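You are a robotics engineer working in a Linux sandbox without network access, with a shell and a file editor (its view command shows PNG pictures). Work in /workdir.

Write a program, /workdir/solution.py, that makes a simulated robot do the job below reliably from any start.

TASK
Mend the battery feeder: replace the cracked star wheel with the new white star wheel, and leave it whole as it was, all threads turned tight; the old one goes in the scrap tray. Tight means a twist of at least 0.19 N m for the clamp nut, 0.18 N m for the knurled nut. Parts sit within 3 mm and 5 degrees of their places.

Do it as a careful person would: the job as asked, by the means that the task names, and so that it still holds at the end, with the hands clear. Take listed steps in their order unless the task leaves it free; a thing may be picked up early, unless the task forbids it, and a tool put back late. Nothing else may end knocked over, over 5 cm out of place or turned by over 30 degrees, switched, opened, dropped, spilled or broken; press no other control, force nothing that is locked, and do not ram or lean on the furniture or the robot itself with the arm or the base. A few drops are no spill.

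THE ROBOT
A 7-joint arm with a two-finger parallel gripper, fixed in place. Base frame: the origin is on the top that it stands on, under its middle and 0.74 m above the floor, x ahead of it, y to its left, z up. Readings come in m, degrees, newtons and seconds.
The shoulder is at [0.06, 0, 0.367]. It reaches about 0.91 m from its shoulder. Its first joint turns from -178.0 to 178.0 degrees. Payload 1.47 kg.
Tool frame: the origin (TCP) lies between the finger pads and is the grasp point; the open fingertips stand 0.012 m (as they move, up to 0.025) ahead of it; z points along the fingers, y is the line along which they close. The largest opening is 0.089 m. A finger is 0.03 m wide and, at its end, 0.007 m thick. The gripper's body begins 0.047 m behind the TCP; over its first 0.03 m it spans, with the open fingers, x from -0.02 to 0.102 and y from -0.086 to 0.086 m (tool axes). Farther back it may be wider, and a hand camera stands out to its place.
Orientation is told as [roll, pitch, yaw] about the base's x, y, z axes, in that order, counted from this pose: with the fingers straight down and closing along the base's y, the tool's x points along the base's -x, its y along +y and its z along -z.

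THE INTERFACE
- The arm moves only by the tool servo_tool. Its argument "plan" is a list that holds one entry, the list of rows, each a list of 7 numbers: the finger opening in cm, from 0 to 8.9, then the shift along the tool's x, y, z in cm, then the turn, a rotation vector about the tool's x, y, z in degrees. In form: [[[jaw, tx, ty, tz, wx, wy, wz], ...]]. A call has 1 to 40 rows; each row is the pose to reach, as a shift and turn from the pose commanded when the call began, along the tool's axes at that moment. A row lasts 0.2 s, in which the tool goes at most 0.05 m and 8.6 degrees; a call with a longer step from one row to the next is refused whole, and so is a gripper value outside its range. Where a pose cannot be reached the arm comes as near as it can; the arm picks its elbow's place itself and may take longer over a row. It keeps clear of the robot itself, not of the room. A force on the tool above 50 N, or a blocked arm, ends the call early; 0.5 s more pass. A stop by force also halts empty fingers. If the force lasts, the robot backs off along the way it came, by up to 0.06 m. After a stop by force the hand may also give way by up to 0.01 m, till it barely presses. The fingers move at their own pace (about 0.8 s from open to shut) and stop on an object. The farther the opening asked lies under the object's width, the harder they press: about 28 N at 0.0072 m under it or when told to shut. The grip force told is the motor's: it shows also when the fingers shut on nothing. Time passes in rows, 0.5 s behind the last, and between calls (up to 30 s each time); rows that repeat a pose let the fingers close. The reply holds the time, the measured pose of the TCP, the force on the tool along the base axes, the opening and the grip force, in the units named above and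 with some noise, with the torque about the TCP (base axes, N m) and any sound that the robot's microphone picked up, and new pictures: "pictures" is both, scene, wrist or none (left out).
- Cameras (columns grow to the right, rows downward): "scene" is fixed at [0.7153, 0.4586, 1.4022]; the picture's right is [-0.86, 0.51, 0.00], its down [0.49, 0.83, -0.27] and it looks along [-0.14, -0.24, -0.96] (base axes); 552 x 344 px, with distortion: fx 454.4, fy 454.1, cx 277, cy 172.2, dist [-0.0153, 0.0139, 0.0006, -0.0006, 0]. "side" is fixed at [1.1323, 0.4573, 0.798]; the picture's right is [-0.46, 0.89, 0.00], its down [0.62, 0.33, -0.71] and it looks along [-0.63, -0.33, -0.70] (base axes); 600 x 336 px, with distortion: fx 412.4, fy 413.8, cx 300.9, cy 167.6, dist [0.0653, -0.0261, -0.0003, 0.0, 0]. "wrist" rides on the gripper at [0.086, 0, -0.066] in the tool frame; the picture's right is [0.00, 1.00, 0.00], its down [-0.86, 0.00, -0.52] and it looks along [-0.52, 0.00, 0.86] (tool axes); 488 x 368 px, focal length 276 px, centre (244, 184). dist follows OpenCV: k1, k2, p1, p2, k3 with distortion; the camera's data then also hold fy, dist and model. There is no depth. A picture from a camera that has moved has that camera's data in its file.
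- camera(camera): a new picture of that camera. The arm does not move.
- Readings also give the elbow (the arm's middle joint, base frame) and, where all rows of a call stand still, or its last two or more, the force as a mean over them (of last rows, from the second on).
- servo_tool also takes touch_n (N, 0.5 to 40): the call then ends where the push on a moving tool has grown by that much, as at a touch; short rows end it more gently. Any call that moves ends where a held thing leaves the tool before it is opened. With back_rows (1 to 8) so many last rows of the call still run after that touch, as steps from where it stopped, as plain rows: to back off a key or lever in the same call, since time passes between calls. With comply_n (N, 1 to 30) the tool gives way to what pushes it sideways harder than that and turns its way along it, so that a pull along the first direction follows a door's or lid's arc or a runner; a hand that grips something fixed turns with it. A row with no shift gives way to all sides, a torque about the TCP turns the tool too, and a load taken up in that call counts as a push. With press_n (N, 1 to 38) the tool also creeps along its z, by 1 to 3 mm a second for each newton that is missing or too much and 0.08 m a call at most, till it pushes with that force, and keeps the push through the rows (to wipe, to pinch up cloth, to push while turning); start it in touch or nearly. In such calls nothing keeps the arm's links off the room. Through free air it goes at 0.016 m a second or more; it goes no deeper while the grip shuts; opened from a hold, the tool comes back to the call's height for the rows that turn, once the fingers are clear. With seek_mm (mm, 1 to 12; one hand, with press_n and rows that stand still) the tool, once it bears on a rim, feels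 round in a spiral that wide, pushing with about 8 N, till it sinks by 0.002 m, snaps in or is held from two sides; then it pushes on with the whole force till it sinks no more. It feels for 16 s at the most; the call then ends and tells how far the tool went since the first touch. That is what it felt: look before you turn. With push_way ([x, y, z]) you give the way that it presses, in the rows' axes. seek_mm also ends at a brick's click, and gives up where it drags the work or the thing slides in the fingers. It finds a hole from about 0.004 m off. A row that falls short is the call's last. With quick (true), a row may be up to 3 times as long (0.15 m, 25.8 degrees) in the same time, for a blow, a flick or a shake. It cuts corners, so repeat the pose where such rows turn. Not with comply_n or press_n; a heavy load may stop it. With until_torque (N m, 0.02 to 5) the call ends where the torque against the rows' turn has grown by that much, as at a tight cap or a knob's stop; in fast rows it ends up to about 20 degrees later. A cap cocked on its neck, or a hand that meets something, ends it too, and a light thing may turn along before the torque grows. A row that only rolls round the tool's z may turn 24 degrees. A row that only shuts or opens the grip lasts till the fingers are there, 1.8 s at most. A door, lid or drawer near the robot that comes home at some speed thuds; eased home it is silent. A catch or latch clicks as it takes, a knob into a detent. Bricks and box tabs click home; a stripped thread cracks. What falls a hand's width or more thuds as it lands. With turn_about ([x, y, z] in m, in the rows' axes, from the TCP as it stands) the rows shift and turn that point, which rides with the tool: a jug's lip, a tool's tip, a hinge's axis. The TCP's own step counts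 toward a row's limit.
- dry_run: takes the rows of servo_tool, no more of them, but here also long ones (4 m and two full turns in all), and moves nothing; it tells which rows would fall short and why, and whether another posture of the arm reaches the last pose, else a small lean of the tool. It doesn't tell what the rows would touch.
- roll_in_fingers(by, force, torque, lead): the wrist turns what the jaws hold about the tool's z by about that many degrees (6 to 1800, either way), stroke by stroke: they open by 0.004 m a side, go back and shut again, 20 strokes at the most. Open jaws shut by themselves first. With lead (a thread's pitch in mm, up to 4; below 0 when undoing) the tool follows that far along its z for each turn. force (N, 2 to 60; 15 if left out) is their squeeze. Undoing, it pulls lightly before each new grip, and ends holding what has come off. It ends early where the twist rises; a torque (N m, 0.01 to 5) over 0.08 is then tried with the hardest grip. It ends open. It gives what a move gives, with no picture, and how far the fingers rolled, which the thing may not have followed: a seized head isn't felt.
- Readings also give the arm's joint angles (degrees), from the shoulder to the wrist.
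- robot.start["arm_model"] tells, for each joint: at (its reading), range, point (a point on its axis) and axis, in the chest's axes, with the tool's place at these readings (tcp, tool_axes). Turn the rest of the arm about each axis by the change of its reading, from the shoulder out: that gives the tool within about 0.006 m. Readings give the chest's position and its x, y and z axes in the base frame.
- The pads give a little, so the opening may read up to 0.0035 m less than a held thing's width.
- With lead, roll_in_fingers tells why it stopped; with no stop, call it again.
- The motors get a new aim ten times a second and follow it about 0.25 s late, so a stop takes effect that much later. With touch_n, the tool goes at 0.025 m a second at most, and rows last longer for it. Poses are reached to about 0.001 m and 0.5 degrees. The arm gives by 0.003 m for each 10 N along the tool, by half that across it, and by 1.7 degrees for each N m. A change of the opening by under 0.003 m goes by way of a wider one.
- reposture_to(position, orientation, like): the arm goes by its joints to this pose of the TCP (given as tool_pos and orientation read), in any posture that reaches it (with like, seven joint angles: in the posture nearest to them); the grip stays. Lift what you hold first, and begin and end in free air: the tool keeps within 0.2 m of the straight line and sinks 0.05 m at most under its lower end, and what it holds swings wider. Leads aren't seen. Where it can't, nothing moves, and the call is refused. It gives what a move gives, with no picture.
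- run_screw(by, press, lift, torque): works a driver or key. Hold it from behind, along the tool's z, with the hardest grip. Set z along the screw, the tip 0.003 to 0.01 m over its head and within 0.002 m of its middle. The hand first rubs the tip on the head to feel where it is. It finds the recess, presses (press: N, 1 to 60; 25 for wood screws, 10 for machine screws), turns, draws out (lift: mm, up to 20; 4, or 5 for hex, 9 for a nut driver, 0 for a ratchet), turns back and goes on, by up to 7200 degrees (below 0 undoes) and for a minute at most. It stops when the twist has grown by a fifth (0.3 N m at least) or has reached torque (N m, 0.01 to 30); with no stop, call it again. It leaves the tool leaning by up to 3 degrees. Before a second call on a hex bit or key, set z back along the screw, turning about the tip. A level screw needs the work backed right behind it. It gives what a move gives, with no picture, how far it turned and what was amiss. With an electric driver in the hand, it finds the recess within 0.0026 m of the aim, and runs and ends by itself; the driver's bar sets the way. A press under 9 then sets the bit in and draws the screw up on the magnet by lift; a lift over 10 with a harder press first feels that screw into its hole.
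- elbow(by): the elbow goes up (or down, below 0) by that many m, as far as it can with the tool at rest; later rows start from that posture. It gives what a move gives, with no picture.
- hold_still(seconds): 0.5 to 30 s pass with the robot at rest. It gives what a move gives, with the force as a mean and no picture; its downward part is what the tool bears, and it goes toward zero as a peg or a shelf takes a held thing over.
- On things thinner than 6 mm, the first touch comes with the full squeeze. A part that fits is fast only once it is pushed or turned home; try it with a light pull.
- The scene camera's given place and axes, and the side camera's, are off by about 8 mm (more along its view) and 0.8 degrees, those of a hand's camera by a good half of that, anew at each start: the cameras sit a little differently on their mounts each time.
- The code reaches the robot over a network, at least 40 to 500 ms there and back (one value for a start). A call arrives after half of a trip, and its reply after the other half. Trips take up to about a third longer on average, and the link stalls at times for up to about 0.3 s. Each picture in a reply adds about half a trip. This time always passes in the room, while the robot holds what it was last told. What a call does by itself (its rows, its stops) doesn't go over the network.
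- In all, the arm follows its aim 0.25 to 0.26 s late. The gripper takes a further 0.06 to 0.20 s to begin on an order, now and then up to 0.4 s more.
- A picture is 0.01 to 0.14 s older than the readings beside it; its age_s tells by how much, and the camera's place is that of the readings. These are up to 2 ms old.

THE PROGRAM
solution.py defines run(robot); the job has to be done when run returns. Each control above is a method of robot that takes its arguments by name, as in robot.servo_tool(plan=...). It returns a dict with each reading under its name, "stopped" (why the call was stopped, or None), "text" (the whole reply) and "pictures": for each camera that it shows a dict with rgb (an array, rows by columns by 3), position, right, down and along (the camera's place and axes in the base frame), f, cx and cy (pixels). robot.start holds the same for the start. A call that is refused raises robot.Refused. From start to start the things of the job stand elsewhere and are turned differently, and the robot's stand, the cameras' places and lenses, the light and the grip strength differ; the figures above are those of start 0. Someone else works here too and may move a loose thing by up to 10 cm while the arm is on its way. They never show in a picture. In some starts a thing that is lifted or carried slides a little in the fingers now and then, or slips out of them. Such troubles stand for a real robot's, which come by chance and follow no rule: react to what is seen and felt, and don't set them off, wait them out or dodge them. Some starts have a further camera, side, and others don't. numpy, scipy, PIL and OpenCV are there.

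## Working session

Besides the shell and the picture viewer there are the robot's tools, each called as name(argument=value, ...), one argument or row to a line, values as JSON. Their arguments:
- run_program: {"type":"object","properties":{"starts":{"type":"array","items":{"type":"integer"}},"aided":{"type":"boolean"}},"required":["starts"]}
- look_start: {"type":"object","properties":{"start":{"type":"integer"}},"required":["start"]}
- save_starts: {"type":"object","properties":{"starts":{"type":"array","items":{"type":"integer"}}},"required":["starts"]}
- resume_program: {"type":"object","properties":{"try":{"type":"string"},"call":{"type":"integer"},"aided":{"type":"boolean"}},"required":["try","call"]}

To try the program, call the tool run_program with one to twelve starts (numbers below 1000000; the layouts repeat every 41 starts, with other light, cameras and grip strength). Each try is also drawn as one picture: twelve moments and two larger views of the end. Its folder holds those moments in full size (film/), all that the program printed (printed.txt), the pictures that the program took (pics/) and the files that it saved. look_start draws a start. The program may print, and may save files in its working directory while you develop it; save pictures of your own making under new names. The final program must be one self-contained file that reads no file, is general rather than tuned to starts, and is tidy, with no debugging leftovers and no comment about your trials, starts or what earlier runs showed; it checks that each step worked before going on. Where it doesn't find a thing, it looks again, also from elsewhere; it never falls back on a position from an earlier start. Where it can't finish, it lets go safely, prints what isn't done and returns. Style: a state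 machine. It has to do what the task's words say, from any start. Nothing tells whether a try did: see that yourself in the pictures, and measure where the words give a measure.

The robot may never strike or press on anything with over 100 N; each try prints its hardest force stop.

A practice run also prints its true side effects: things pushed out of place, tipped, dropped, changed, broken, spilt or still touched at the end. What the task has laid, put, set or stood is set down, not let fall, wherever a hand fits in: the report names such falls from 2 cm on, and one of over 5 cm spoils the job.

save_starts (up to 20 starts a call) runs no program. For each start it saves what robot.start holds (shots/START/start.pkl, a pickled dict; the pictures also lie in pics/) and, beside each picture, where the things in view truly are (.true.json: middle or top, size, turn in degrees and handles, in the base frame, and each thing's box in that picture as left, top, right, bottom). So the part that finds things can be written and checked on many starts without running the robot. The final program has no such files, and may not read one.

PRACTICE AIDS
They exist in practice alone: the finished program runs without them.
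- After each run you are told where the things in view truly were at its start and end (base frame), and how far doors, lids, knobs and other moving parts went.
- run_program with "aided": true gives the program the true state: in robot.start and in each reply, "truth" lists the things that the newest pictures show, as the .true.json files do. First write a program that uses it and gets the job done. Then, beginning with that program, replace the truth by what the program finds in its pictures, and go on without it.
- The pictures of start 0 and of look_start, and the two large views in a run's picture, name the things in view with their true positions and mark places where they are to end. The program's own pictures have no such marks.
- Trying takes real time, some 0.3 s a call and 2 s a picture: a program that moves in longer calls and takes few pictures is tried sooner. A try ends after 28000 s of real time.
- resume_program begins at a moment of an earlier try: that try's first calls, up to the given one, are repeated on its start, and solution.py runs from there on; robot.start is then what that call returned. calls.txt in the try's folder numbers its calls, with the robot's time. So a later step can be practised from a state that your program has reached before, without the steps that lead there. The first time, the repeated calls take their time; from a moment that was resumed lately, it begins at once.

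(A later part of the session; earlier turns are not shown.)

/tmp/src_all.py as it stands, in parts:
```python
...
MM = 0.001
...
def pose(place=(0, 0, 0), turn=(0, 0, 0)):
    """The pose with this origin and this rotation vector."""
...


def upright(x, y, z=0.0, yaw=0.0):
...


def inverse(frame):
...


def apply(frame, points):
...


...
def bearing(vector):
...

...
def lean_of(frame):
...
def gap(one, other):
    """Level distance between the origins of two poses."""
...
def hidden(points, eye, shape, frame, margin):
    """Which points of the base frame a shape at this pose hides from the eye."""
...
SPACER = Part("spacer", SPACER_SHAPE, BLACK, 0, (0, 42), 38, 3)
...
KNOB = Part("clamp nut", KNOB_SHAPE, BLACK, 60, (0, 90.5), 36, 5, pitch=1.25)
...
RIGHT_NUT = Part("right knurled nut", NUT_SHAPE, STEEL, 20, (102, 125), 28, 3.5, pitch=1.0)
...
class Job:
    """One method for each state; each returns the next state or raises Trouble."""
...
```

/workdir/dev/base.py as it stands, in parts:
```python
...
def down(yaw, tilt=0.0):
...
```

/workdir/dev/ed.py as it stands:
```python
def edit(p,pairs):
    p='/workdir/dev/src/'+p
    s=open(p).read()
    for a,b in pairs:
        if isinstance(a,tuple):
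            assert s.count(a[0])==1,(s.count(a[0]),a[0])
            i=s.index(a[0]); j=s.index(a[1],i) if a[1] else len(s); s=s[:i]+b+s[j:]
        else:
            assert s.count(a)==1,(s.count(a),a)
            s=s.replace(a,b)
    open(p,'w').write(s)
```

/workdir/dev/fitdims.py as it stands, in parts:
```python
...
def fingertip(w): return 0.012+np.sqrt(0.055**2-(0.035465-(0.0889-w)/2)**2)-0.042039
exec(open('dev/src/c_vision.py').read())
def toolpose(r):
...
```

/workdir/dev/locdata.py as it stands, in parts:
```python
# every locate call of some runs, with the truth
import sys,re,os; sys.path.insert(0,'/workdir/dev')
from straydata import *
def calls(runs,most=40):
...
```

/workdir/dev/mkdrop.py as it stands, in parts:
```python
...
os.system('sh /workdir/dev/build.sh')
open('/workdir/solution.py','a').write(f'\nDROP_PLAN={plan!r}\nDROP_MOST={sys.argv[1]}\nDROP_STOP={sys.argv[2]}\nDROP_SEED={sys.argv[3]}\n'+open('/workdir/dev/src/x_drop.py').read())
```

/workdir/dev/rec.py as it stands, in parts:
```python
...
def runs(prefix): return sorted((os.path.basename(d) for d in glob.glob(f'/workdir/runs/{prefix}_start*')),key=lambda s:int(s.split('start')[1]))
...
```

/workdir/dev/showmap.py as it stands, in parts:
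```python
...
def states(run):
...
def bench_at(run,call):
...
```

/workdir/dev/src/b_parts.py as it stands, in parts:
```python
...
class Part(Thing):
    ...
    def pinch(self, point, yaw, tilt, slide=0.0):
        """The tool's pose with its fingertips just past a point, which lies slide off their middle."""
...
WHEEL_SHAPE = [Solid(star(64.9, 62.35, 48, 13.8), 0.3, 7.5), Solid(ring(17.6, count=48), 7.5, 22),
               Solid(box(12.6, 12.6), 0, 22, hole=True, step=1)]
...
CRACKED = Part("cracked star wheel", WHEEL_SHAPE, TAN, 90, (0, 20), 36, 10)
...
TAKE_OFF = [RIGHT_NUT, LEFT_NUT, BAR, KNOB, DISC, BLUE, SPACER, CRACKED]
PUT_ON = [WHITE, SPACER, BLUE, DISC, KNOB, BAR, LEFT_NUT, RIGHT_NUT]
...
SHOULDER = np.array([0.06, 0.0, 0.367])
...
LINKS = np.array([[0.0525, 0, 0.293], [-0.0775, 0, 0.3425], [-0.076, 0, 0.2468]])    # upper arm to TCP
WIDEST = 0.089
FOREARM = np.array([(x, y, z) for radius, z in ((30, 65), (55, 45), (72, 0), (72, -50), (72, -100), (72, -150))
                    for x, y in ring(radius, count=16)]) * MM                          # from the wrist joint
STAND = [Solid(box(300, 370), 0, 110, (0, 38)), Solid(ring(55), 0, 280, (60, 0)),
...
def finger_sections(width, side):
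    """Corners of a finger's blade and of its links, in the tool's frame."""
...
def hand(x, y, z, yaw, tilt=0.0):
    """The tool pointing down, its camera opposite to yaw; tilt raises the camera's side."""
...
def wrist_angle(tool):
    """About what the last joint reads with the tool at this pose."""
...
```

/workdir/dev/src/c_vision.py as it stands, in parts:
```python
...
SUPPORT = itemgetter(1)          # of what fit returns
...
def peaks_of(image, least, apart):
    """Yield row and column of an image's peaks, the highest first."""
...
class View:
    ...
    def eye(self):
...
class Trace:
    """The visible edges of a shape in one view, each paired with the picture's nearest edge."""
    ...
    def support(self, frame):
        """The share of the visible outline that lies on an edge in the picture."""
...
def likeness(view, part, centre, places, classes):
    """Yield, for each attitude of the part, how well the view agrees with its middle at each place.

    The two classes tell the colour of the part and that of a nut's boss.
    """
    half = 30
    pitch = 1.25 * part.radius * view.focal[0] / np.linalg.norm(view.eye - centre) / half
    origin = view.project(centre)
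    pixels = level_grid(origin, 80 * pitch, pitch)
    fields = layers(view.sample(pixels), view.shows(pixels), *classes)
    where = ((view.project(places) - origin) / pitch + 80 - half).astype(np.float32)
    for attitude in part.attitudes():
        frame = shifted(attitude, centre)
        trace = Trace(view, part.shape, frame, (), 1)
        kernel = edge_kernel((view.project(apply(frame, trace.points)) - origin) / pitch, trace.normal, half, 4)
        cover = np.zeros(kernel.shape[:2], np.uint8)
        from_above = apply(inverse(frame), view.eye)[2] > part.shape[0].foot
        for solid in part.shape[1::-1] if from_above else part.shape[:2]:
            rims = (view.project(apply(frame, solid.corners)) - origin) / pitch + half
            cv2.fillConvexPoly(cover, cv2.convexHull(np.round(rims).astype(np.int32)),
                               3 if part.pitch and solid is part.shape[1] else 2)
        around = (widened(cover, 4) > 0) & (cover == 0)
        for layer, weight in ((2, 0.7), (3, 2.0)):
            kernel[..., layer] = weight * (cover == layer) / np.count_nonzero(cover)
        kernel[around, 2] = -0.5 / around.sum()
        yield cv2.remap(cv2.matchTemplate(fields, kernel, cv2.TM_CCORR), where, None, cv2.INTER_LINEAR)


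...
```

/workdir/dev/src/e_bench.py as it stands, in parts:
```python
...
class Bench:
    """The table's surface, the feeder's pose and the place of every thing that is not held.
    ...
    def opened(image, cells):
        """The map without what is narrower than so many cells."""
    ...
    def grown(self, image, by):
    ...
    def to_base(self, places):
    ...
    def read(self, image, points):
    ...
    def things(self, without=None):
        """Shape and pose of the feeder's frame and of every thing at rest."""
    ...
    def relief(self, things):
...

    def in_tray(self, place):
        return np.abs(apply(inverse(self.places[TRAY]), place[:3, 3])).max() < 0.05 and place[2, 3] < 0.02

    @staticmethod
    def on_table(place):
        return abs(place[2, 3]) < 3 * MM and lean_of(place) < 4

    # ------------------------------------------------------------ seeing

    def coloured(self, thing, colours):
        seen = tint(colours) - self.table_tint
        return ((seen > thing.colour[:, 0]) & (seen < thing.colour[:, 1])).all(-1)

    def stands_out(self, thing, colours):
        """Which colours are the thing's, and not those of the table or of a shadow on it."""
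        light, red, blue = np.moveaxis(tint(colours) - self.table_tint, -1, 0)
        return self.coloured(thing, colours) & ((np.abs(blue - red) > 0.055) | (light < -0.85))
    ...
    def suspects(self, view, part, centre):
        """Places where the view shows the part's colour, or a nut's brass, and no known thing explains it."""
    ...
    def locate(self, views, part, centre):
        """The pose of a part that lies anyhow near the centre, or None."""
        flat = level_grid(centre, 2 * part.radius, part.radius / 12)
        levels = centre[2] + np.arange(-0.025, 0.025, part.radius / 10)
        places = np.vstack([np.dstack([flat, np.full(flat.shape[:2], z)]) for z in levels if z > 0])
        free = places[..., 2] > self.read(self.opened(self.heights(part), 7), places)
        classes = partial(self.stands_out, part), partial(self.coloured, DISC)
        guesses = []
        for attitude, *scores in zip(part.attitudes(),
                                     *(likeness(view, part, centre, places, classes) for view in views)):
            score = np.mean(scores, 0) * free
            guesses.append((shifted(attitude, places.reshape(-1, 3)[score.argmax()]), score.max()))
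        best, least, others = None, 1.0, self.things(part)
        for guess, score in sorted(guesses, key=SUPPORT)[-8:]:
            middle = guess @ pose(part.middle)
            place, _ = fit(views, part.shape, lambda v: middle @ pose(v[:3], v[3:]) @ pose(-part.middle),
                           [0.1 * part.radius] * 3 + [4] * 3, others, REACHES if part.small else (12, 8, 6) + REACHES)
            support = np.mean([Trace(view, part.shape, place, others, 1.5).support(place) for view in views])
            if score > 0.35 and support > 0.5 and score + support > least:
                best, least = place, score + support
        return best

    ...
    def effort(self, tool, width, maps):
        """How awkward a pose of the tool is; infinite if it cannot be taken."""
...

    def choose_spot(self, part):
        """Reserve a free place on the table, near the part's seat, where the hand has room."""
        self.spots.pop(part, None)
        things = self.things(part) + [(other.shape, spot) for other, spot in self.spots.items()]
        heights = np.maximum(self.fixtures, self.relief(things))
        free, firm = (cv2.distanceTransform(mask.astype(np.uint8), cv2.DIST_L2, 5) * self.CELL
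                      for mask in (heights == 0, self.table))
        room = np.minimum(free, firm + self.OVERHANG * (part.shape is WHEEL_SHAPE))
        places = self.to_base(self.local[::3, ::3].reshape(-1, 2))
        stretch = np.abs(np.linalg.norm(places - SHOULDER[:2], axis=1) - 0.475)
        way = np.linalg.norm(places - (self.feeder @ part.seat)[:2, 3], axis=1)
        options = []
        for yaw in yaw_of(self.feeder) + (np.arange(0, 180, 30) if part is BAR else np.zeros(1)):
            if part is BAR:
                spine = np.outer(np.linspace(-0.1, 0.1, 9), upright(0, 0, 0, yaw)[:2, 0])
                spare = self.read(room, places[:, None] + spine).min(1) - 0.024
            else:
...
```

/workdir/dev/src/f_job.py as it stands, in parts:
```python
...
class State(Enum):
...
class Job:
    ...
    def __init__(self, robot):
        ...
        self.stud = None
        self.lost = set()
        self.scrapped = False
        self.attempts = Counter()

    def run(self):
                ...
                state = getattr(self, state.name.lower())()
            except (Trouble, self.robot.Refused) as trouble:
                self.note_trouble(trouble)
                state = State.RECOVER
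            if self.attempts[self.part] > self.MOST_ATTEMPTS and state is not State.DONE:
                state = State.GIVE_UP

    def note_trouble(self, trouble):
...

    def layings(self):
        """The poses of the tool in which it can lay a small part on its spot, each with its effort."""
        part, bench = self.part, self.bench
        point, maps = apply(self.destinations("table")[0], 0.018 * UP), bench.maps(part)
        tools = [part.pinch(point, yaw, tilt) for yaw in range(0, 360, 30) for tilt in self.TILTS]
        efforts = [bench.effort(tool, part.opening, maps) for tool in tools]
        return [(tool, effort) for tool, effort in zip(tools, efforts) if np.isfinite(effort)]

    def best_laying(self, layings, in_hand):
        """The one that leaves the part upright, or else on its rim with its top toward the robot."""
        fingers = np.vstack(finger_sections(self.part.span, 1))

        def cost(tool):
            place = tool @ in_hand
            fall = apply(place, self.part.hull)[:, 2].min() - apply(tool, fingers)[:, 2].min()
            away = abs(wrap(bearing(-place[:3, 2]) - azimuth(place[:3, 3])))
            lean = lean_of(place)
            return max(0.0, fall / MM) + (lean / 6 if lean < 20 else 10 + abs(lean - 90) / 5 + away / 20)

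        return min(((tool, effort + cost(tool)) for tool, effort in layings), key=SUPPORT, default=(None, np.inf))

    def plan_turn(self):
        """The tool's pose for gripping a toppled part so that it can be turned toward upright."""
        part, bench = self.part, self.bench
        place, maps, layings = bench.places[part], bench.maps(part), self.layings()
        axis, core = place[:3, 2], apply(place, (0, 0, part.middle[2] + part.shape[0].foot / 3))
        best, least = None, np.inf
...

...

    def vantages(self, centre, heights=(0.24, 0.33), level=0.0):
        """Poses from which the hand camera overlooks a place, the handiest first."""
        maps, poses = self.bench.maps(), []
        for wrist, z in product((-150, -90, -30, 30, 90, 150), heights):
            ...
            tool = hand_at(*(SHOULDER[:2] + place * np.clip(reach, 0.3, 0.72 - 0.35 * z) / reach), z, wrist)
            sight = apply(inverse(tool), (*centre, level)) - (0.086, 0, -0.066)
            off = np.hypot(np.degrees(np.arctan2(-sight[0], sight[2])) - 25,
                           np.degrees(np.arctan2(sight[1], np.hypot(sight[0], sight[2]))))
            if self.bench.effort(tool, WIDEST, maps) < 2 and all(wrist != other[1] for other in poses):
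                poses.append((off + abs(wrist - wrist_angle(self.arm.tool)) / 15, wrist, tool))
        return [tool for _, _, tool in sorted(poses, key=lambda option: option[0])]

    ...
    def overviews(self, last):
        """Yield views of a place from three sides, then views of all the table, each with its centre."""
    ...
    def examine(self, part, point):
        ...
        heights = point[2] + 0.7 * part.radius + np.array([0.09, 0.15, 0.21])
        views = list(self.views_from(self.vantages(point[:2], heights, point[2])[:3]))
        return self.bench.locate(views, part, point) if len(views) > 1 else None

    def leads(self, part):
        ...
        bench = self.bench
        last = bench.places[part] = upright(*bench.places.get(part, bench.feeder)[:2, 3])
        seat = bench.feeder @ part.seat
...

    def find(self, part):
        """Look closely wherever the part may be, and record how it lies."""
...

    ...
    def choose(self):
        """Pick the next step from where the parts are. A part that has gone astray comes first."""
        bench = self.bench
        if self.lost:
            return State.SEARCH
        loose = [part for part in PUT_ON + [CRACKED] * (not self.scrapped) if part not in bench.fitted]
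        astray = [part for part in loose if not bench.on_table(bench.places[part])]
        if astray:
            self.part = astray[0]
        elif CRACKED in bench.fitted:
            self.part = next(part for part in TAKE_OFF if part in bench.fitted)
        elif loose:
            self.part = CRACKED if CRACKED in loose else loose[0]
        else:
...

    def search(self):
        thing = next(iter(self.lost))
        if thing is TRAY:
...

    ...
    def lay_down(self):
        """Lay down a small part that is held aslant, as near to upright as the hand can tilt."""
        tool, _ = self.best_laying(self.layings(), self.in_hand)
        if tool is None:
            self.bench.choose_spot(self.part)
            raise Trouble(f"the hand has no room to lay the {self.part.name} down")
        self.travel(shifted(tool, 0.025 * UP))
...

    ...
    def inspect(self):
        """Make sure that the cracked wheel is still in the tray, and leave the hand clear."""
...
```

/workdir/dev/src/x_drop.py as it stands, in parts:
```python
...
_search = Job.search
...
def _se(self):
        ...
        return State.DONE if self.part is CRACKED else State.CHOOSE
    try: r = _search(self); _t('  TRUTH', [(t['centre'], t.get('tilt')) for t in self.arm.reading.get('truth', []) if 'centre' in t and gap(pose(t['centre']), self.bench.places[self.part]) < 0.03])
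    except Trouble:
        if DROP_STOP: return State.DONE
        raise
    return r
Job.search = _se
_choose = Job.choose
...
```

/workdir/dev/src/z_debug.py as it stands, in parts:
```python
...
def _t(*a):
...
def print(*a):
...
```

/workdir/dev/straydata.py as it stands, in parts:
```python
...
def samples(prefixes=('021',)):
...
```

```bash
cd /workdir && python3 dev/calls.py 022_start5 78 93 | cut -c1-260; grep -n '^\[\(8[6-9]\|9[0-2]\|12[2-9]\) ' runs/022_start5/trace.txt | cut -c1-200; python3 dev/calls.py 022_start5 118 130 | cut -c1-260; python3 dev/showmap.py 022_start1 186
```

```text
78 reposture_to {'position': [0.4180256362606321, -0.3542130412222117, 0.11013481325311636], 'orientation': [-7.951386703658792e-16, 45.00000000000003, -4.469263184842675], 'like': [-34.56811125440873, 56.18893214623668, 0.0, 72.27221534478043, -20.00169137547
79 3 [4.2, -2.1, 0.0, 2.1, 0.1, 0.1, -0.1] 219.7 [0.418, -0.3535, 0.0805] [0.3, 45.2, -4.0] [-0.4, -0.3, -0.7] 0.0416 [-32, 60, -4, 71, -18, 89, 156] 0.47 
80 3 [4.2, -1.7, -0.1, 1.7, -0.0, -0.2, 0.3] 221.2 [0.4183, -0.3545, 0.0555] [-0.2, 44.8, -4.8] [-0.6, -0.4, 0.1] 0.0416 [-32, 63, -4, 70, -18, 87, 157] 0.45 
81 6 [4.2, -1.5, 0.0, 1.5, 0.0, 0.2, -0.2] 223.4 [0.4174, -0.3544, 0.0342] [-0.2, 45.2, -4.7] [-0.4, 0.1, 0.3] 0.0416 [-32, 66, -4, 68, -17, 87, 157] 0.44 
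82 2 [4.2, -0.3, 0.0, 0.3, -0.0, -0.2, -0.2] 224.9 [0.419, -0.3538, 0.0301] [-0.2, 45.2, -4.7] [0.3, -0.4, -0.9] 0.0416 [-32, 67, -4, 67, -17, 87, 157] 0.43 
83 2 [4.2, 0.1, -0.0, 0.1, -0.0, -0.2, -0.2] 226.3 [0.4173, -0.3545, 0.0299] [0.4, 44.6, -3.8] [-0.4, 0.5, -1.3] 0.0416 [-32, 66, -4, 69, -17, 85, 156] 0.44 
84 2 [4.2, -0.0, 0.0, -0.1, -0.1, 0.4, 0.5] 227.7 [0.4186, -0.3543, 0.03] [-0.2, 45.2, -4.7] [-0.2, 0.3, -0.9] 0.0416 [-32, 67, -5, 67, -17, 87, 157] 0.44 
85 1 [0.0, 0.0, 0.0, 0.0, 0.0, 0.0, 0.0] 229.4 [0.4185, -0.3542, 0.0299] [-0.1, 45.2, -4.7] [-0.3, 0.3, 0.0] 0.0274 [-32, 67, -5, 67, -17, 87, 157] 0.44 
86 6 [0.0, 1.8, -0.0, -1.8, -0.0, -0.0, 0.0] 231.5 [0.418, -0.3549, 0.0546] [-0.1, 45.2, -4.7] [0.1, -0.2, 0.0] 0.0274 [-33, 63, -3, 69, -19, 88, 157] 0.45 
87 3 [0.0, 5.0, -0.0, -5.0, -0.0, -0.0, 0.0] 233.3 [0.418, -0.3546, 0.1258] [-0.2, 45.2, -4.7] [-0.2, 0.1, -0.9] 0.0274 [-32, 55, -4, 72, -18, 93, 155] 0.49 
88 reposture_to {'position': [0.49570246212617775, -0.5283497612354748, 0.12480123760884243], 'orientation': [0.0, 0.0, 119.99999999999999], 'like': [-50.48937838311177, 57.37205259030142, 0.0, 63.489521888575844, 0.0, 59.13842552112274, 9.510621616888246]}
89 4 [0.0, 0.0, 0.0, 6.1, 0.0, 0.0, -0.2] 239.2 [0.495, -0.5287, 0.0637] [0.0, 0.0, 120.3] [0.0, 0.1, -0.5] 0.0274 [-50, 64, 0, 62, 0, 54, 9] 0.45 
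90 17 [0.0, 0.0, 0.0, 4.5, 0.0, 0.0, -0.0] 242.7 [0.4959, -0.5296, 0.0358] [0.0, -0.1, 120.3] [0.0, 0.8, 0.6] 0.0274 [-50, 68, 0, 60, 1, 53, 9] 0.43 stopped in row 13: the force on the tool changed by as much as was asked; the commanded pose now lies on the r
91 1 [4.2, 0.0, 0.0, 0.0, 0.0, 0.0, 0.0] 244.2 [0.4954, -0.5283, 0.0355] [0.0, -0.1, 120.3] [0.2, 0.0, -0.3] 0.0421 [-50, 67, 0, 60, 1, 52, 9] 0.43 
92 7 [4.2, -0.0, 0.0, -4.0, -0.0, 0.0, 0.0] 246.5 [0.4952, -0.5283, 0.0745] [0.0, -0.1, 120.3] [0.9, -0.5, -0.1] 0.0421 [-50, 63, -1, 62, 1, 55, 9] 0.46 
93 4 [4.2, -0.0, 0.0, -8.7, -0.0, 0.0, 0.0] 248.4 [0.4951, -0.5287, 0.1632] [0.0, 0.0, 120.3] [-0.4, -0.4, 0.6] 0.0421 [-50, 54, -1, 63, 1, 63, 9] 0.5 
25:[86 232s] LAY_DOWN right knurled nut table
26:[90 243s]   feel_down foot 23.5 aim 6.4 F [0.0, 0.8, 0.6]
27:[92 246s] SEARCH right knurled nut table
33:[122 321s] LAY_DOWN right knurled nut table
34:[127 333s]   feel_down foot 23.3 aim 4.4 F [-0.4, 0.0, 1.1]
35:[129 337s] SEARCH right knurled nut table
118 2 [4.2, -0.0, -0.1, 0.5, 0.1, -0.3, 0.1] 314.5 [0.4844, -0.5083, 0.0283] [-0.2, -0.4, 137.6] [-0.7, -0.4, -0.2] 0.0414 [-50, 63, 0, 70, 0, 47, -8] 0.45 
119 2 [4.2, -0.0, 0.0, 0.0, -0.2, 0.4, -0.0] 315.8 [0.4843, -0.508, 0.0283] [0.1, 0.3, 137.7] [0.7, -0.4, -0.1] 0.0414 [-50, 62, 0, 71, 0, 46, -8] 0.46 
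120 2 [4.2, -0.0, 0.1, 0.0, 0.1, -0.3, 0.1] 317.2 [0.4839, -0.509, 0.0269] [0.1, 0.3, 137.7] [0.1, 0.3, -0.3] 0.0414 [-50, 63, 0, 71, 0, 46, -8] 0.46 
121 1 [0.0, 0.0, 0.0, 0.0, 0.0, 0.0, 0.0] 318.9 [0.4835, -0.5089, 0.0268] [-0.1, -0.3, 137.7] [-0.1, 0.0, 0.9] 0.0272 [-50, 63, 0, 70, 0, 47, -8] 0.45 
122 6 [0.0, -0.0, -0.0, -2.5, -0.0, -0.0, 0.0] 321.1 [0.4834, -0.5097, 0.0517] [-0.1, -0.3, 137.7] [0.0, -0.8, 0.2] 0.0272 [-50, 60, 0, 72, 0, 49, -8] 0.47 
123 4 [0.0, -0.1, -0.0, -10.0, -0.0, -0.0, 0.0] 323.1 [0.4831, -0.5091, 0.1511] [-0.1, -0.3, 137.7] [0.0, 0.0, 0.0] 0.0272 [-50, 50, 0, 73, 0, 58, -8] 0.52 
124 2 [0.0, -0.0, -0.0, -2.2, -0.0, -0.0, 0.0] 324.5 [0.4838, -0.5094, 0.1741] [-0.1, -0.3, 137.7] [-0.4, -0.6, -0.3] 0.0272 [-50, 48, 0, 72, 0, 60, -8] 0.52 
125 reposture_to {'position': [0.5030322901396379, -0.5156541267054202, 0.17391068715478486], 'orientation': [0.0, 45.0, 59.999999999999986], 'like': [-37.19529025624646, 49.67449422082281, 0.0, 77.73136218737433, -52.010650085527786, 59.990839669033655, 113.7
126 6 [0.0, -8.2, 0.0, 8.2, -0.3, -0.1, 0.1] 330.2 [0.5025, -0.5153, 0.0573] [0.4, 44.9, 60.1] [-0.1, -0.4, -0.4] 0.0272 [-36, 64, -2, 71, -56, 55, 121] 0.45 
127 16 [0.0, -3.2, -0.0, 3.2, -0.0, -0.0, 0.0] 333.4 [0.5032, -0.5158, 0.0312] [0.3, 44.9, 60.1] [-0.4, 0.0, 1.1] 0.0272 [-36, 68, -3, 68, -56, 54, 122] 0.43 stopped in row 11: the force on the tool changed by as much as was asked; the commanded pose now lies 
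128 1 [4.2, 0.0, 0.0, 0.0, 0.0, 0.0, 0.0] 334.8 [0.5031, -0.5158, 0.0311] [0.4, 44.9, 60.1] [-0.3, 0.4, -0.2] 0.0423 [-36, 68, -3, 68, -56, 54, 122] 0.43 
129 7 [4.2, 2.8, 0.0, -2.8, -0.0, -0.0, 0.0] 337.1 [0.5026, -0.5147, 0.0701] [0.3, 44.9, 60.1] [-0.4, 0.1, 0.7] 0.0423 [-36, 62, -3, 73, -55, 55, 120] 0.46 
130 4 [4.2, 6.7, 0.0, -6.7, 0.0, 0.0, 0.0] 338.9 [0.5019, -0.5153, 0.1658] [0.3, 44.9, 60.1] [0.2, -0.1, -0.8] 0.0423 [-36, 50, -3, 78, -52, 59, 114] 0.51 
```

View /workdir/v/m.png

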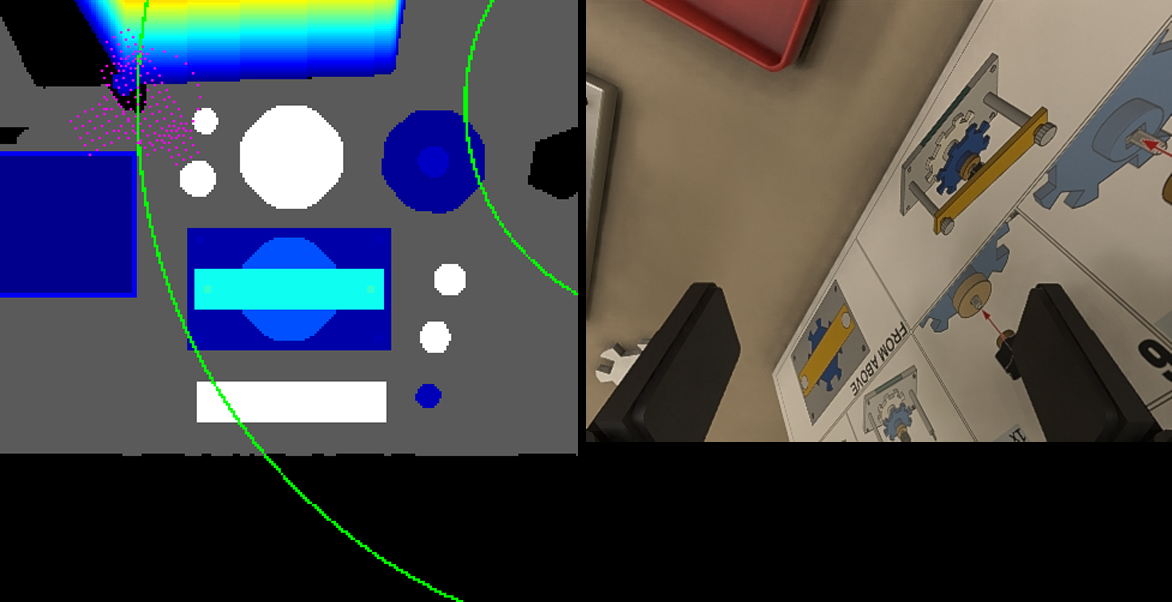

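```bash
cd /workdir && cat > /tmp/e.py <<'EOF'
import sys; sys.path.insert(0,'/workdir/dev')
from ed import edit
edit('c_vision.py',[("-0.5 / around.sum()","-0.5 / max(1, around.sum())")])
edit('e_bench.py',[
("""        free = places[..., 2] > self.read(self.opened(self.heights(part), 7), places)
""","""        floor = np.where(self.fixtures > 0, np.inf, self.opened(self.relief(self.things(part)), 7))
        free = places[..., 2] > self.read(floor, places)
"""),
("""            if score > 0.35 and support > 0.5 and score + support > least:
""","""            if min(score, support) > 0.35 and score + support > least and self.may_rest(part, place):
"""),
("""        best, least, others = None, 1.0, self.things(part)
""","""        best, least, others = None, 1.1, self.things(part)
"""),
("""    # ------------------------------------------------------------ seeing
""","""    def may_rest(self, part, place):
        \"\"\"Whether the part, at this place, would neither float nor sink into the table or a fixture.\"\"\"
        hull = apply(place, part.hull)
        below = self.read(self.grown(self.heights(part), 0.006), hull)
        return (hull[:, 2] - below).min() < 6 * MM and (hull[:, 2] - self.read(self.fixtures, hull)).min() > -7 * MM

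    def in_sight(self, point, eye, part):
        \"\"\"Whether nothing but the part stands between a point and the eye.\"\"\"
        return not any(hidden(point[None], eye, shape, place, 3 * MM)[0] for shape, place in self.things(part))

    # ------------------------------------------------------------ seeing
"""),
(("    def choose_spot(self, part):","        places = self.to_base(self.local[::3"),'''    def room(self, heights, overhang=0.0):
        """How far each place is from all that stands on the table, and from the table's edge."""
        free, firm = (cv2.distanceTransform(mask.astype(np.uint8), cv2.DIST_L2, 5) * self.CELL
                      for mask in (heights == 0, self.table))
        return np.minimum(free, firm + overhang)

    def booked(self, part):
        """The height map as it will be with the other parts on their spots."""
        spots = [(other.shape, spot) for other, spot in self.spots.items() if other is not part]
        return np.maximum(self.heights(part), self.relief(spots))

    def clearings(self, part):
        """Free places for a small part with the most room for a tilted hand."""
        places = self.to_base(self.local)
        stretch = np.abs(np.linalg.norm(places - SHOULDER[:2], axis=2) - 0.475)
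        room = self.room(self.heights(part)) * (self.room(self.booked(part)) > part.radius + 0.02) * (stretch < 0.22)
        return [places[peak] for peak in islice(peaks_of(room, 0.03, 20), 10)]

    def choose_spot(self, part):
        """Reserve a free place on the table, near the part's seat, where the hand has room."""
        self.spots.pop(part, None)
        heights = self.booked(part)
        room = self.room(heights, self.OVERHANG * (part.shape is WHEEL_SHAPE))
'''),
])
edit('f_job.py',[
(("    def layings(self):","    def plan_turn(self):"),'''    def layings(self):
        """The poses of the tool in which it can lay a small part down.

        Each comes with its effort, and with that of the grip that would go on turning the part there.
        """
        part, maps, options = self.part, self.bench.maps(self.part), []
        for place, yaw in product(self.bench.clearings(part), range(0, 360, 30)):
            point = np.r_[place, part.radius + 4 * MM]
            again = self.bench.effort(part.pinch(point, yaw + 180, self.TILTS[-1]), part.opening, maps)
            for tool in (part.pinch(point, yaw, tilt) for tilt in self.TILTS[:3]):
                options.append((tool, self.bench.effort(tool, part.opening, maps), again))
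        return [option for option in options if np.isfinite(option[1])]

    def best_laying(self, layings, in_hand):
        """The one that leaves the part upright, or else on its rim, and its cost."""
        fingers = np.vstack(finger_sections(self.part.span, 1))
        best, least = None, np.inf
        for tool, cost, again in layings:
            lean = lean_of(tool @ in_hand)
            cost += lean / 4 if lean < 22 else 10 + again + abs(lean - 90) / 4 if 75 < lean < 110 else np.inf
            if cost < least:
                fall = apply(tool @ in_hand, self.part.hull)[:, 2].min() - apply(tool, fingers)[:, 2].min()
                best, least = min((best, least), (tool, cost + max(0.0, fall / MM)), key=SUPPORT)
        return best, least

'''),
("""            if self.bench.effort(tool, WIDEST, maps) < 2 and all(wrist != other[1] for other in poses):
                poses.append((off + abs(wrist - wrist_angle(self.arm.tool)) / 15, wrist, tool))
""","""            if part and not self.bench.in_sight(np.r_[centre, level], apply(tool, CAMERA), part):
                continue
            if self.bench.effort(tool, WIDEST, maps) < 2 and all(wrist != other[1] for other in poses):
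                poses.append((off + abs(wrist - wrist_angle(self.arm.tool)) / 15, wrist, tool))
"""),
("""    def vantages(self, centre, heights=(0.24, 0.33), level=0.0):
        \"\"\"Poses from which the hand camera overlooks a place, the handiest first.\"\"\"
""","""    def vantages(self, centre, heights=(0.24, 0.33), level=0.0, part=None):
        \"\"\"Poses from which the hand camera overlooks a place, or a part there, the handiest first.\"\"\"
"""),
("(*centre, level)) - (0.086, 0, -0.066)","(*centre, level)) - CAMERA"),
("self.vantages(point[:2], heights, point[2])[:3]","self.vantages(point[:2], heights, point[2], part)[:3]"),
(("        last = bench.places[part] = upright(","    def find(self, part):"),'''        last = bench.places.get(part, bench.feeder @ part.seat)
        middle, seat = apply(last, part.middle), bench.feeder @ part.seat
        bench.places[part] = upright(*middle[:2])
        if gap(last, seat) < 0.02:
            yield apply(seat, part.middle)
        below = np.r_[middle[:2], bench.read(bench.heights(part), middle) + part.middle[2]]
        if middle[2] < 0.04:
            yield below
        for count, (view, centre) in enumerate(self.overviews(middle[:2]), 1):
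            yield from bench.suspects(view, part, centre)
            if count == 3:
                yield below

'''),
("""        tool, _ = self.best_laying(self.layings(), self.in_hand)
        if tool is None:
            self.bench.choose_spot(self.part)
""","""        tool, _ = self.best_laying(self.layings(), self.in_hand)
        if tool is None:
"""),
("""        self.lost = set()
""","""        self.lost, self.put_off = set(), set()
"""),
("""            except (Trouble, self.robot.Refused) as trouble:
                self.note_trouble(trouble)
""","""            except (Trouble, self.robot.Refused) as trouble:
                self.note_trouble(trouble)
                if state in (State.SEARCH, State.RETRIEVE) and self.in_hand is None and self.part in TAKE_OFF[:-1]:
                    self.put_off.add(self.part)
"""),
("""        \"\"\"Pick the next step from where the parts are. A part that has gone astray comes first.\"\"\"
        bench = self.bench
        if self.lost:
            return State.SEARCH
        loose = [part for part in PUT_ON + [CRACKED] * (not self.scrapped) if part not in bench.fitted]
        astray = [part for part in loose if not bench.on_table(bench.places[part])]
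""","""        \"\"\"Pick the next step from where the parts are.

        A part that has gone astray comes first; if that fails, it is put off till the feeder is stripped.
        \"\"\"
        bench = self.bench
        if CRACKED not in bench.fitted:
            self.put_off.clear()
        if self.lost - self.put_off:
            return State.SEARCH
        loose = [part for part in PUT_ON + [CRACKED] * (not self.scrapped) if part not in bench.fitted | self.put_off]
        astray = [part for part in loose if not bench.on_table(bench.places[part])]
"""),
("thing = next(iter(self.lost))","thing = next(iter(self.lost - self.put_off))"),
])
edit('b_parts.py',[("WIDEST = 0.089\n","WIDEST = 0.089\nCAMERA = np.array([0.086, 0.0, -0.066])                                              # in the tool's frame\n")])
EOF
python3 /tmp/e.py && cat > dev/evalloc.py <<'EOF'
import sys,time; sys.path.insert(0,'/workdir/dev')
from locdata import *
cv2.setNumThreads(1)
import inspect,textwrap
src=textwrap.dedent(inspect.getsource(Bench.locate))
src=src.replace("        if min(score","        ALL.append((score,support,place,[Trace(view, part.shape, place, others, 1.5).support(place) for view in views],self.may_rest(part,place)))\n        if min(score")
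ALL=[]; exec(src,globals())
k=int(sys.argv[1])
if sys.argv[3]=='021':
    S=[dict(run=s['run'],N=s['close'][-1],part=s['part'],bench=s['bench'],views=s['closev'],truth=s['truth'],c=np.r_[s['centre'],s['truth']['centre'][2]+np.random.default_rng(i).normal(0,0.005)]) for i,s in enumerate(samples()) if s['truth']['centre'][2]<0.125]
else: S=calls(sys.argv[3:],int(sys.argv[2]))
for i,s in enumerate(S):
    if i%2!=k: continue
    ALL.clear(); t0=time.time(); P=locate(s['bench'],s['views'],s['part'],s['c']); t=s['truth']
    if not ALL: print(s['run'],s['N'],'nothing',t and t['tilt']); continue
    sc,su,Q,each,ok=max(ALL,key=lambda a:a[0]+a[1]+(a[4] if P is not None or t is None else 0))
    if t is None and (sc+su<0.8 or not ok): continue
    print(s['run'],s['N'],s['part'].name[:10],'ACC' if P is not None else '---',ok,f'{sc:.2f} {su:.2f}','lean',round(lean_of(Q)),'' if t is None else f"TRUE {t['tilt']} err {np.round((apply(Q,s['part'].middle)-t['centre'])*1000).astype(int).tolist()}")
EOF
cat > dev/two.sh <<'EOF'
s=$1; shift; (python3 $s 0 "$@" > /tmp/o0 2>&1 &  python3 $s 1 "$@" > /tmp/o1 2>&1; wait); cat /tmp/o0 /tmp/o1 | sort -k1,1 -k2,2n
EOF
sh dev/two.sh dev/evalloc.py 30 022_start0 022_start1 022_start3; sh dev/two.sh dev/evalloc.py 30 021 | cut -c5-
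```

```text
022_start0 64 right knur ACC True 0.84 0.88 lean 2 TRUE 0 err [0, 0, 0]
022_start0 116 left knurl --- True 0.33 0.57 lean 80 
022_start0 125 left knurl --- True 0.36 0.59 lean 76 
022_start0 131 left knurl --- True 0.42 0.45 lean 108 
022_start0 151 left knurl --- True 0.29 0.39 lean 43 TRUE 0 err [-3, -3, -1]
022_start1 84 right knur ACC True 0.80 0.83 lean 3 TRUE 0 err [1, -1, -1]
022_start1 148 left knurl --- True 0.50 0.35 lean 79 TRUE 0 err [1, -10, -1]
022_start1 154 left knurl --- True 0.54 0.30 lean 87 TRUE 0 err [-15, -11, 9]
022_start1 168 left knurl --- True 0.33 0.49 lean 73 
022_start1 178 left knurl --- True 0.43 0.50 lean 74 
022_start1 186 left knurl --- True 0.45 0.41 lean 48 
022_start1 260 left knurl ACC True 0.66 0.75 lean 98 
022_start1 340 left knurl --- True 0.48 0.56 lean 95 
022_start1 426 left knurl ACC True 0.65 0.82 lean 98 
022_start3 67 right knur ACC True 0.83 0.45 lean 59 TRUE 52 err [1, -1, -3]
022_start3 111 right knur --- True 0.56 0.46 lean 62 TRUE 52 err [6, -6, 5]
022_start3 145 right knur --- True 0.36 0.49 lean 77 
022_start3 225 right knur --- True 0.44 0.45 lean 107 
022_start3 283 right knur --- True 0.58 0.28 lean 105 
Still running in the background as job /tmp/bash_jobs.1000/3a8347eb1ab9 (pid 6611).
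```

```bash
tail -n +20 /tmp/bash_jobs.1000/3a8347eb1ab9/stdout | cut -c1-90
```

```text
start23 147 guard bar ACC True 1.21 0.95 lean 0 TRUE 180 err [1, 0, 0]
start23 197 clamp nut ACC True 0.68 0.81 lean 90 TRUE 90 err [0, -1, 0]
start23 227 clamp disc ACC True 0.87 0.87 lean 1 TRUE 0 err [0, -1, 0]
start30 69 right knur ACC True 0.64 0.62 lean 89 TRUE 90 err [-1, 1, 0]
start30 122 left knurl ACC True 0.78 0.72 lean 89 TRUE 90 err [0, 0, 0]
start30 151 guard bar ACC True 1.21 0.94 lean 0 TRUE 0 err [0, 0, 0]
start30 200 clamp nut ACC True 0.95 0.89 lean 179 TRUE 180 err [0, -1, 0]
start30 231 clamp disc ACC True 1.36 0.85 lean 1 TRUE 180 err [0, 0, -1]
start30 262 blue star  ACC True 0.71 0.87 lean 17 TRUE 17 err [0, 0, 0]
start30 291 spacer ACC True 1.14 0.86 lean 1 TRUE 0 err [0, -1, 0]
start30 326 cracked st ACC True 0.61 0.69 lean 0 TRUE 180 err [-1, 0, 14]
start31 119 left knurl ACC True 0.92 0.89 lean 2 TRUE 0 err [0, 1, -1]
start31 150 guard bar ACC True 1.28 0.92 lean 1 TRUE 180 err [0, 0, 1]
start31 199 clamp nut ACC True 0.93 0.84 lean 179 TRUE 180 err [0, 1, 0]
start31 235 clamp disc ACC True 1.29 0.76 lean 3 TRUE 3 err [1, 0, 0]
start31 267 blue star  ACC True 0.85 0.73 lean 13 TRUE 13 err [1, 0, 0]
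start31 298 spacer ACC True 0.85 0.69 lean 89 TRUE 90 err [0, 1, -2]
start31 333 cracked st ACC True 0.87 0.67 lean 0 TRUE 0 err [0, 1, 0]
start33 71 right knur ACC True 0.45 0.68 lean 40 TRUE 41 err [0, 0, 0]
start33 123 left knurl ACC True 0.60 0.67 lean 57 TRUE 56 err [0, 0, 0]
start33 152 guard bar ACC True 1.22 0.89 lean 0 TRUE 180 err [0, 0, 0]
start33 200 clamp nut ACC True 0.93 0.72 lean 89 TRUE 90 err [0, 0, 0]
start33 231 clamp disc ACC True 1.22 0.84 lean 1 TRUE 0 err [0, 0, 0]
start33 260 blue star  ACC True 0.75 0.77 lean 7 TRUE 6 err [0, 0, 0]
start33 291 spacer ACC True 0.92 0.76 lean 34 TRUE 34 err [1, 1, 0]
start33 321 cracked st ACC True 0.65 0.74 lean 0 TRUE 0 err [0, 0, 0]
start37 69 right knur --- True 0.54 0.54 lean 178 TRUE 180 err [-1, 0, -2]
start37 123 left knurl ACC True 0.64 0.56 lean 11 TRUE 0 err [-2, 0, -1]
start37 154 guard bar ACC True 1.20 0.79 lean 3 TRUE 1 err [0, -1, 0]
start37 201 clamp nut ACC True 0.85 0.73 lean 44 TRUE 43 err [-1, 0, -1]
start37 234 clamp disc ACC True 1.18 0.82 lean 1 TRUE 180 err [-1, 0, -1]
start37 266 blue star  ACC True 0.87 0.80 lean 0 TRUE 0 err [0, 0, 0]
start37 298 spacer ACC True 1.26 0.82 lean 2 TRUE 0 err [-1, 0, -1]
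start39 123 left knurl ACC True 0.75 0.68 lean 56 TRUE 55 err [0, 0, 0]
start39 154 guard bar ACC True 1.16 0.94 lean 0 TRUE 0 err [0, 1, 0]
start39 203 clamp nut ACC True 0.77 0.81 lean 43 TRUE 44 err [0, 0, 0]
start39 235 clamp disc ACC True 1.18 0.83 lean 27 TRUE 152 err [0, 0, 0]
start39 266 blue star  ACC True 0.83 0.87 lean 14 TRUE 14 err [0, 1, 0]
start39 300 spacer ACC True 1.10 0.87 lean 1 TRUE 180 err [0, 0, 0]
start43 74 right knur ACC True 1.00 0.86 lean 1 TRUE 0 err [-1, -1, -1]
start43 125 left knurl ACC True 0.70 0.73 lean 56 TRUE 56 err [-1, -1, 1]
start43 156 guard bar ACC True 1.15 0.94 lean 0 TRUE 180 err [0, -1, 0]
start43 205 clamp nut ACC True 0.88 0.90 lean 46 TRUE 46 err [0, -1, 0]
start43 236 clamp disc ACC True 1.36 0.86 lean 1 TRUE 0 err [0, 0, -1]
```

```bash
cd /workdir && cat > /tmp/e.py <<'EOF'
import sys; sys.path.insert(0,'/workdir/dev')
from ed import edit
edit('e_bench.py',[
("floor = np.where(self.fixtures > 0, np.inf,","floor = np.where(self.grown(self.fixtures, 0.012) > 0, np.inf,"),
("None, 1.1, self.things(part)","None, 1.05, self.things(part)"),
("""        return (hull[:, 2] - below).min() < 6 * MM and (hull[:, 2] - self.read(self.fixtures, hull)).min() > -7 * MM
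""","""        sunk = (self.read(self.grown(self.fixtures, 0.006), hull) - hull[:, 2]).max()
        return (hull[:, 2] - below).min() < 6 * MM and sunk < 7 * MM
"""),
])
edit('x_drop.py',[(("    try: r = _search(self)","    return r\nJob.search"),"""    r = _search(self); _t('  TRUTH', [(t['centre'], t.get('tilt')) for t in self.arm.reading.get('truth', []) if 'centre' in t and gap(pose(t['centre']), self.bench.places[self.part]) < 0.03])
""")])
EOF
python3 /tmp/e.py && cat > dev/evalturn.py <<'EOF'
import sys,time; sys.path.insert(0,'/workdir/dev')
from showmap import *
import types
rng=np.random.default_rng(0)
k=int(sys.argv[1])
for n,run in enumerate(rec.runs('021')+rec.runs('022')):
    if n%2!=k: continue
    S=[s for s in states(run) if 'feeder' in s]
    for s in (S[0],S[-1]):
        B,_=bench_at(run,s['call']); J=Job.__new__(Job); J.bench=B; out=[]; t0=time.time()
        for part in (RIGHT_NUT,KNOB,SPACER):
            J.part=part; B.places.pop(part,None); B.fitted.discard(part)
            B.choose_spot(part); P=B.spots[part]@pose((0,0,2*part.middle[2]),(180,0,0)) if part.pitch else B.spots[part]@pose((0,0,part.radius),(90,0,0)); seq=[]
            for _ in range(3):
                B.places[part]=P
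                try: tool=J.plan_turn()
                except Trouble: seq.append('X'); break
                ih=inverse(tool)@P; lay,c=J.best_laying(J.layings(),ih); Q=lay@ih; l=lean_of(Q); seq.append(f'{180-lean_of(tool):.0f}>{l:.0f}')
                if l<30: break
                m=apply(Q,part.middle); P=upright(m[0],m[1],part.radius,bearing(Q[:3,2])+rng.normal(0,5))@pose(turn=(0,90,0))@pose(-part.middle)
            out.append(' '.join(seq)); B.places.pop(part)
        print(run,s['call'],out,len(B.clearings(KNOB)),round(time.time()-t0))
EOF
sh dev/two.sh dev/evalturn.py
```

```text
021_start23 17 ['X', 'X', '0>90 45>15'] 10 12
021_start23 240 ['X', 'X', '15>90 0>90 45>15'] 10 13
021_start30 18 ['45>105 0>90 0>90', 'X', '0>90 45>15'] 10 26
021_start30 310 ['45>105 0>90 0>90', 'X', '0>90 45>15'] 10 28
021_start31 17 ['X', 'X', '45>15'] 10 10
021_start31 317 ['X', 'X', '45>15'] 10 11
021_start33 17 ['X', '45>105 0>90 15>90', '0>90 45>15'] 10 22
021_start33 306 ['X', '45>105 0>90 0>90', '0>90 45>15'] 10 20
021_start34 17 ['X', '45>105 0>90 0>90', '0>90 45>15'] 10 21
021_start34 72 ['X', '45>105 0>90 0>90', '0>90 45>15'] 10 21
021_start37 18 ['X', 'X', '0>90 45>15'] 10 14
021_start37 316 ['45>105 0>90 0>90', 'X', '0>90 45>15'] 10 22
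021_start39 17 ['45>105 30>90 0>90', '45>105 0>90 0>90', '0>90 45>15'] 10 28
021_start39 318 ['45>105 0>90 0>90', '45>105 0>90 0>90', '0>90 45>15'] 10 27
021_start43 18 ['X', '45>105 15>90 15>90', '0>90 0>90 0>90'] 10 19
021_start43 302 ['X', '45>105 0>90 0>90', '0>90 45>15'] 10 17
022_start0 17 ['X', 'X', '0>90 45>15'] 10 8
022_start0 102 ['X', 'X', '0>90 45>15'] 10 8
022_start1 18 ['45>105 0>90 0>90', '45>105 0>90 0>90', '0>90 45>15'] 10 20
022_start1 1314 ['45>105 0>90 0>90', '45>105 0>90 0>90', '0>90 0>90 45>15'] 10 21
022_start3 18 ['X', '45>105 15>90 15>90', '0>90 0>90 45>15'] 10 17
022_start3 321 ['X', '45>105 15>90 45>15', '0>90 0>90 45>15'] 10 19
022_start5 17 ['45>105 15>90 30>90', '45>105 15>90 15>90', '15>90 15>90 45>15'] 10 15
022_start5 570 ['45>105 15>90 30>90', '45>105 15>90 15>90', '15>90 15>90 45>15'] 10 15
```

```bash
cd /workdir && cat > /tmp/e.py <<'EOF'
import sys; sys.path.insert(0,'/workdir/dev')
from ed import edit
edit('f_job.py',[
("part.pinch(point, yaw + 180, self.TILTS[-1])","part.pinch(point, yaw, self.TILTS[-1])"),
(("            lean = lean_of(tool @ in_hand)\n","        return best, least\n"),'''            place = tool @ in_hand
            lean = lean_of(place)
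            if lean < 22:
                cost += lean / 4
            elif 75 < lean < 110 and place[:2, 2] @ tool[:2, 0] < 0:
                cost += 10 + again + abs(lean - 90) / 4
            else:
                continue
            if cost < least:
                fall = apply(place, self.part.hull)[:, 2].min() - apply(tool, fingers)[:, 2].min()
                best, least = min((best, least), (tool, cost + max(0.0, fall / MM)), key=SUPPORT)
'''),
])
EOF
python3 /tmp/e.py; sh dev/two.sh dev/evalturn.py
```

```text
021_start23 17 ['X', 'X', '0>90 45>15'] 10 9
021_start23 240 ['X', 'X', '0>90 45>15'] 10 8
021_start30 18 ['45>105 45>15', 'X', '0>90 45>15'] 10 16
021_start30 310 ['45>105 45>15', 'X', '0>90 45>15'] 10 17
021_start31 17 ['X', 'X', '45>15'] 10 9
021_start31 317 ['X', 'X', '45>15'] 10 9
021_start33 17 ['X', '45>105 45>15', '0>90 45>15'] 10 13
021_start33 306 ['X', '45>105 45>15', '0>90 45>15'] 10 11
021_start34 17 ['X', '45>105 45>15', '0>90 45>15'] 10 16
021_start34 72 ['X', '45>105 45>15', '0>90 45>15'] 10 11
021_start37 18 ['X', 'X', '0>90 45>15'] 10 9
021_start37 316 ['45>105 45>15', 'X', '0>90 45>15'] 10 12
021_start39 17 ['X', 'X', '0>90 45>15'] 10 8
021_start39 318 ['X', 'X', '0>90 45>15'] 10 10
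021_start43 18 ['X', '45>105 45>15', '0>90 0>90 45>15'] 10 14
021_start43 302 ['X', '45>105 45>15', '0>90 45>15'] 10 13
022_start0 17 ['X', 'X', '0>90 45>15'] 10 8
022_start0 102 ['X', 'X', '0>90 45>15'] 10 9
022_start1 18 ['45>105 45>15', '45>105 45>15', '0>90 45>15'] 10 17
022_start1 1314 ['45>105 45>15', '45>105 45>15', '0>90 0>90 45>15'] 10 15
022_start3 18 ['X', '45>105 45>15', '0>90 45>15'] 10 13
022_start3 321 ['X', '45>105 45>15', '0>90 45>15'] 10 13
022_start5 17 ['X', 'X', '0>90 45>15'] 10 6
022_start5 570 ['X', 'X', '0>90 45>15'] 10 6
```

```bash
cd /workdir && cat > /tmp/e.py <<'EOF'
import sys; sys.path.insert(0,'/workdir/dev')
from ed import edit
edit('f_job.py',[
("""                cost += 10 + again + abs(lean - 90) / 4
            else:
""","""                cost += 10 + again + abs(lean - 90) / 4
            elif lean > 165:
                cost += 25 + again + (180 - lean) / 4
            else:
"""),
("The one that leaves the part upright, or else on its rim, and its cost.","The one that leaves the part upright, else on its rim, else on its head; and its cost."),
])
EOF
python3 /tmp/e.py; sed -i 's/for _ in range(3):/for _ in range(4):/; s/@pose(turn=(0,90,0))@/@pose(turn=(0,90 if l<150 else 180,0))@/; s/upright(m\[0\],m\[1\],part.radius,/upright(m[0],m[1],part.radius if l<150 else part.middle[2],/' dev/evalturn.py; sh dev/two.sh dev/evalturn.py
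```

```text
021_start23 17 ['15>180 45>105 45>15', '15>180 45>105 45>15', '0>90 45>15'] 10 15
021_start23 240 ['0>180 45>105 15>90 15>90', '0>180 45>105 45>15', '0>90 45>15'] 10 24
021_start30 18 ['45>105 45>15', '0>180 45>105 45>15', '0>90 45>15'] 10 19
021_start30 310 ['45>105 45>15', '0>180 45>105 45>15', '0>90 45>15'] 10 29
021_start31 17 ['0>180 45>105 45>15', '0>180 45>105 45>15', '45>15'] 10 31
021_start31 317 ['0>180 45>105 45>15', '0>180 45>105 45>15', '45>15'] 10 31
021_start33 17 ['0>180 45>105 45>15', '45>105 45>15', '0>90 45>15'] 10 30
021_start33 306 ['0>180 0>180 0>180 0>180', '45>105 45>15', '0>90 45>15'] 10 35
021_start34 17 ['0>180 45>105 45>15', '45>105 45>15', '0>90 45>15'] 10 29
021_start34 72 ['0>180 45>105 45>15', '45>105 45>15', '0>90 45>15'] 10 27
021_start37 18 ['0>180 45>105 45>15', '0>180 45>105 45>15', '0>90 45>15'] 10 35
021_start37 316 ['45>105 45>15', '0>180 45>105 45>15', '0>90 45>15'] 10 29
021_start39 17 ['0>180 0>180 0>180 0>180', '0>180 0>180 0>180 0>180', '0>90 45>15'] 10 52
021_start39 318 ['0>180 0>180 0>180 0>180', '0>180 0>180 0>180 0>180', '0>90 45>15'] 10 51
021_start43 18 ['0>180 45>105 45>15', '45>105 45>15', '0>90 45>15'] 10 31
021_start43 302 ['0>180 45>105 45>15', '45>105 0>90 45>15', '0>90 0>90 45>15'] 10 37
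022_start0 17 ['0>180 0>180 45>105 0>90', '0>180 45>105 45>15', '0>90 45>15'] 10 36
022_start0 102 ['0>180 45>105 45>15', '0>180 45>105 45>15', '0>90 45>15'] 10 30
022_start1 18 ['45>105 45>15', '45>105 45>15', '0>90 0>90 45>15'] 10 29
022_start1 1314 ['45>105 0>90 0>90 45>15', '45>105 45>15', '0>90 45>15'] 10 30
022_start3 18 ['0>180 0>180 0>180 0>180', '45>105 0>90 0>90 45>15', '0>90 45>15'] 10 48
022_start3 321 ['0>180 0>180 0>180 0>180', '45>105 0>90 45>15', '0>90 45>15'] 10 39
022_start5 17 ['0>180 0>180 0>180 0>180', '0>180 0>180 0>180 0>180', '0>90 45>15'] 10 40
022_start5 570 ['0>180 0>180 0>180 0>180', '0>180 0>180 0>180 0>180', '0>90 45>15'] 10 41
```

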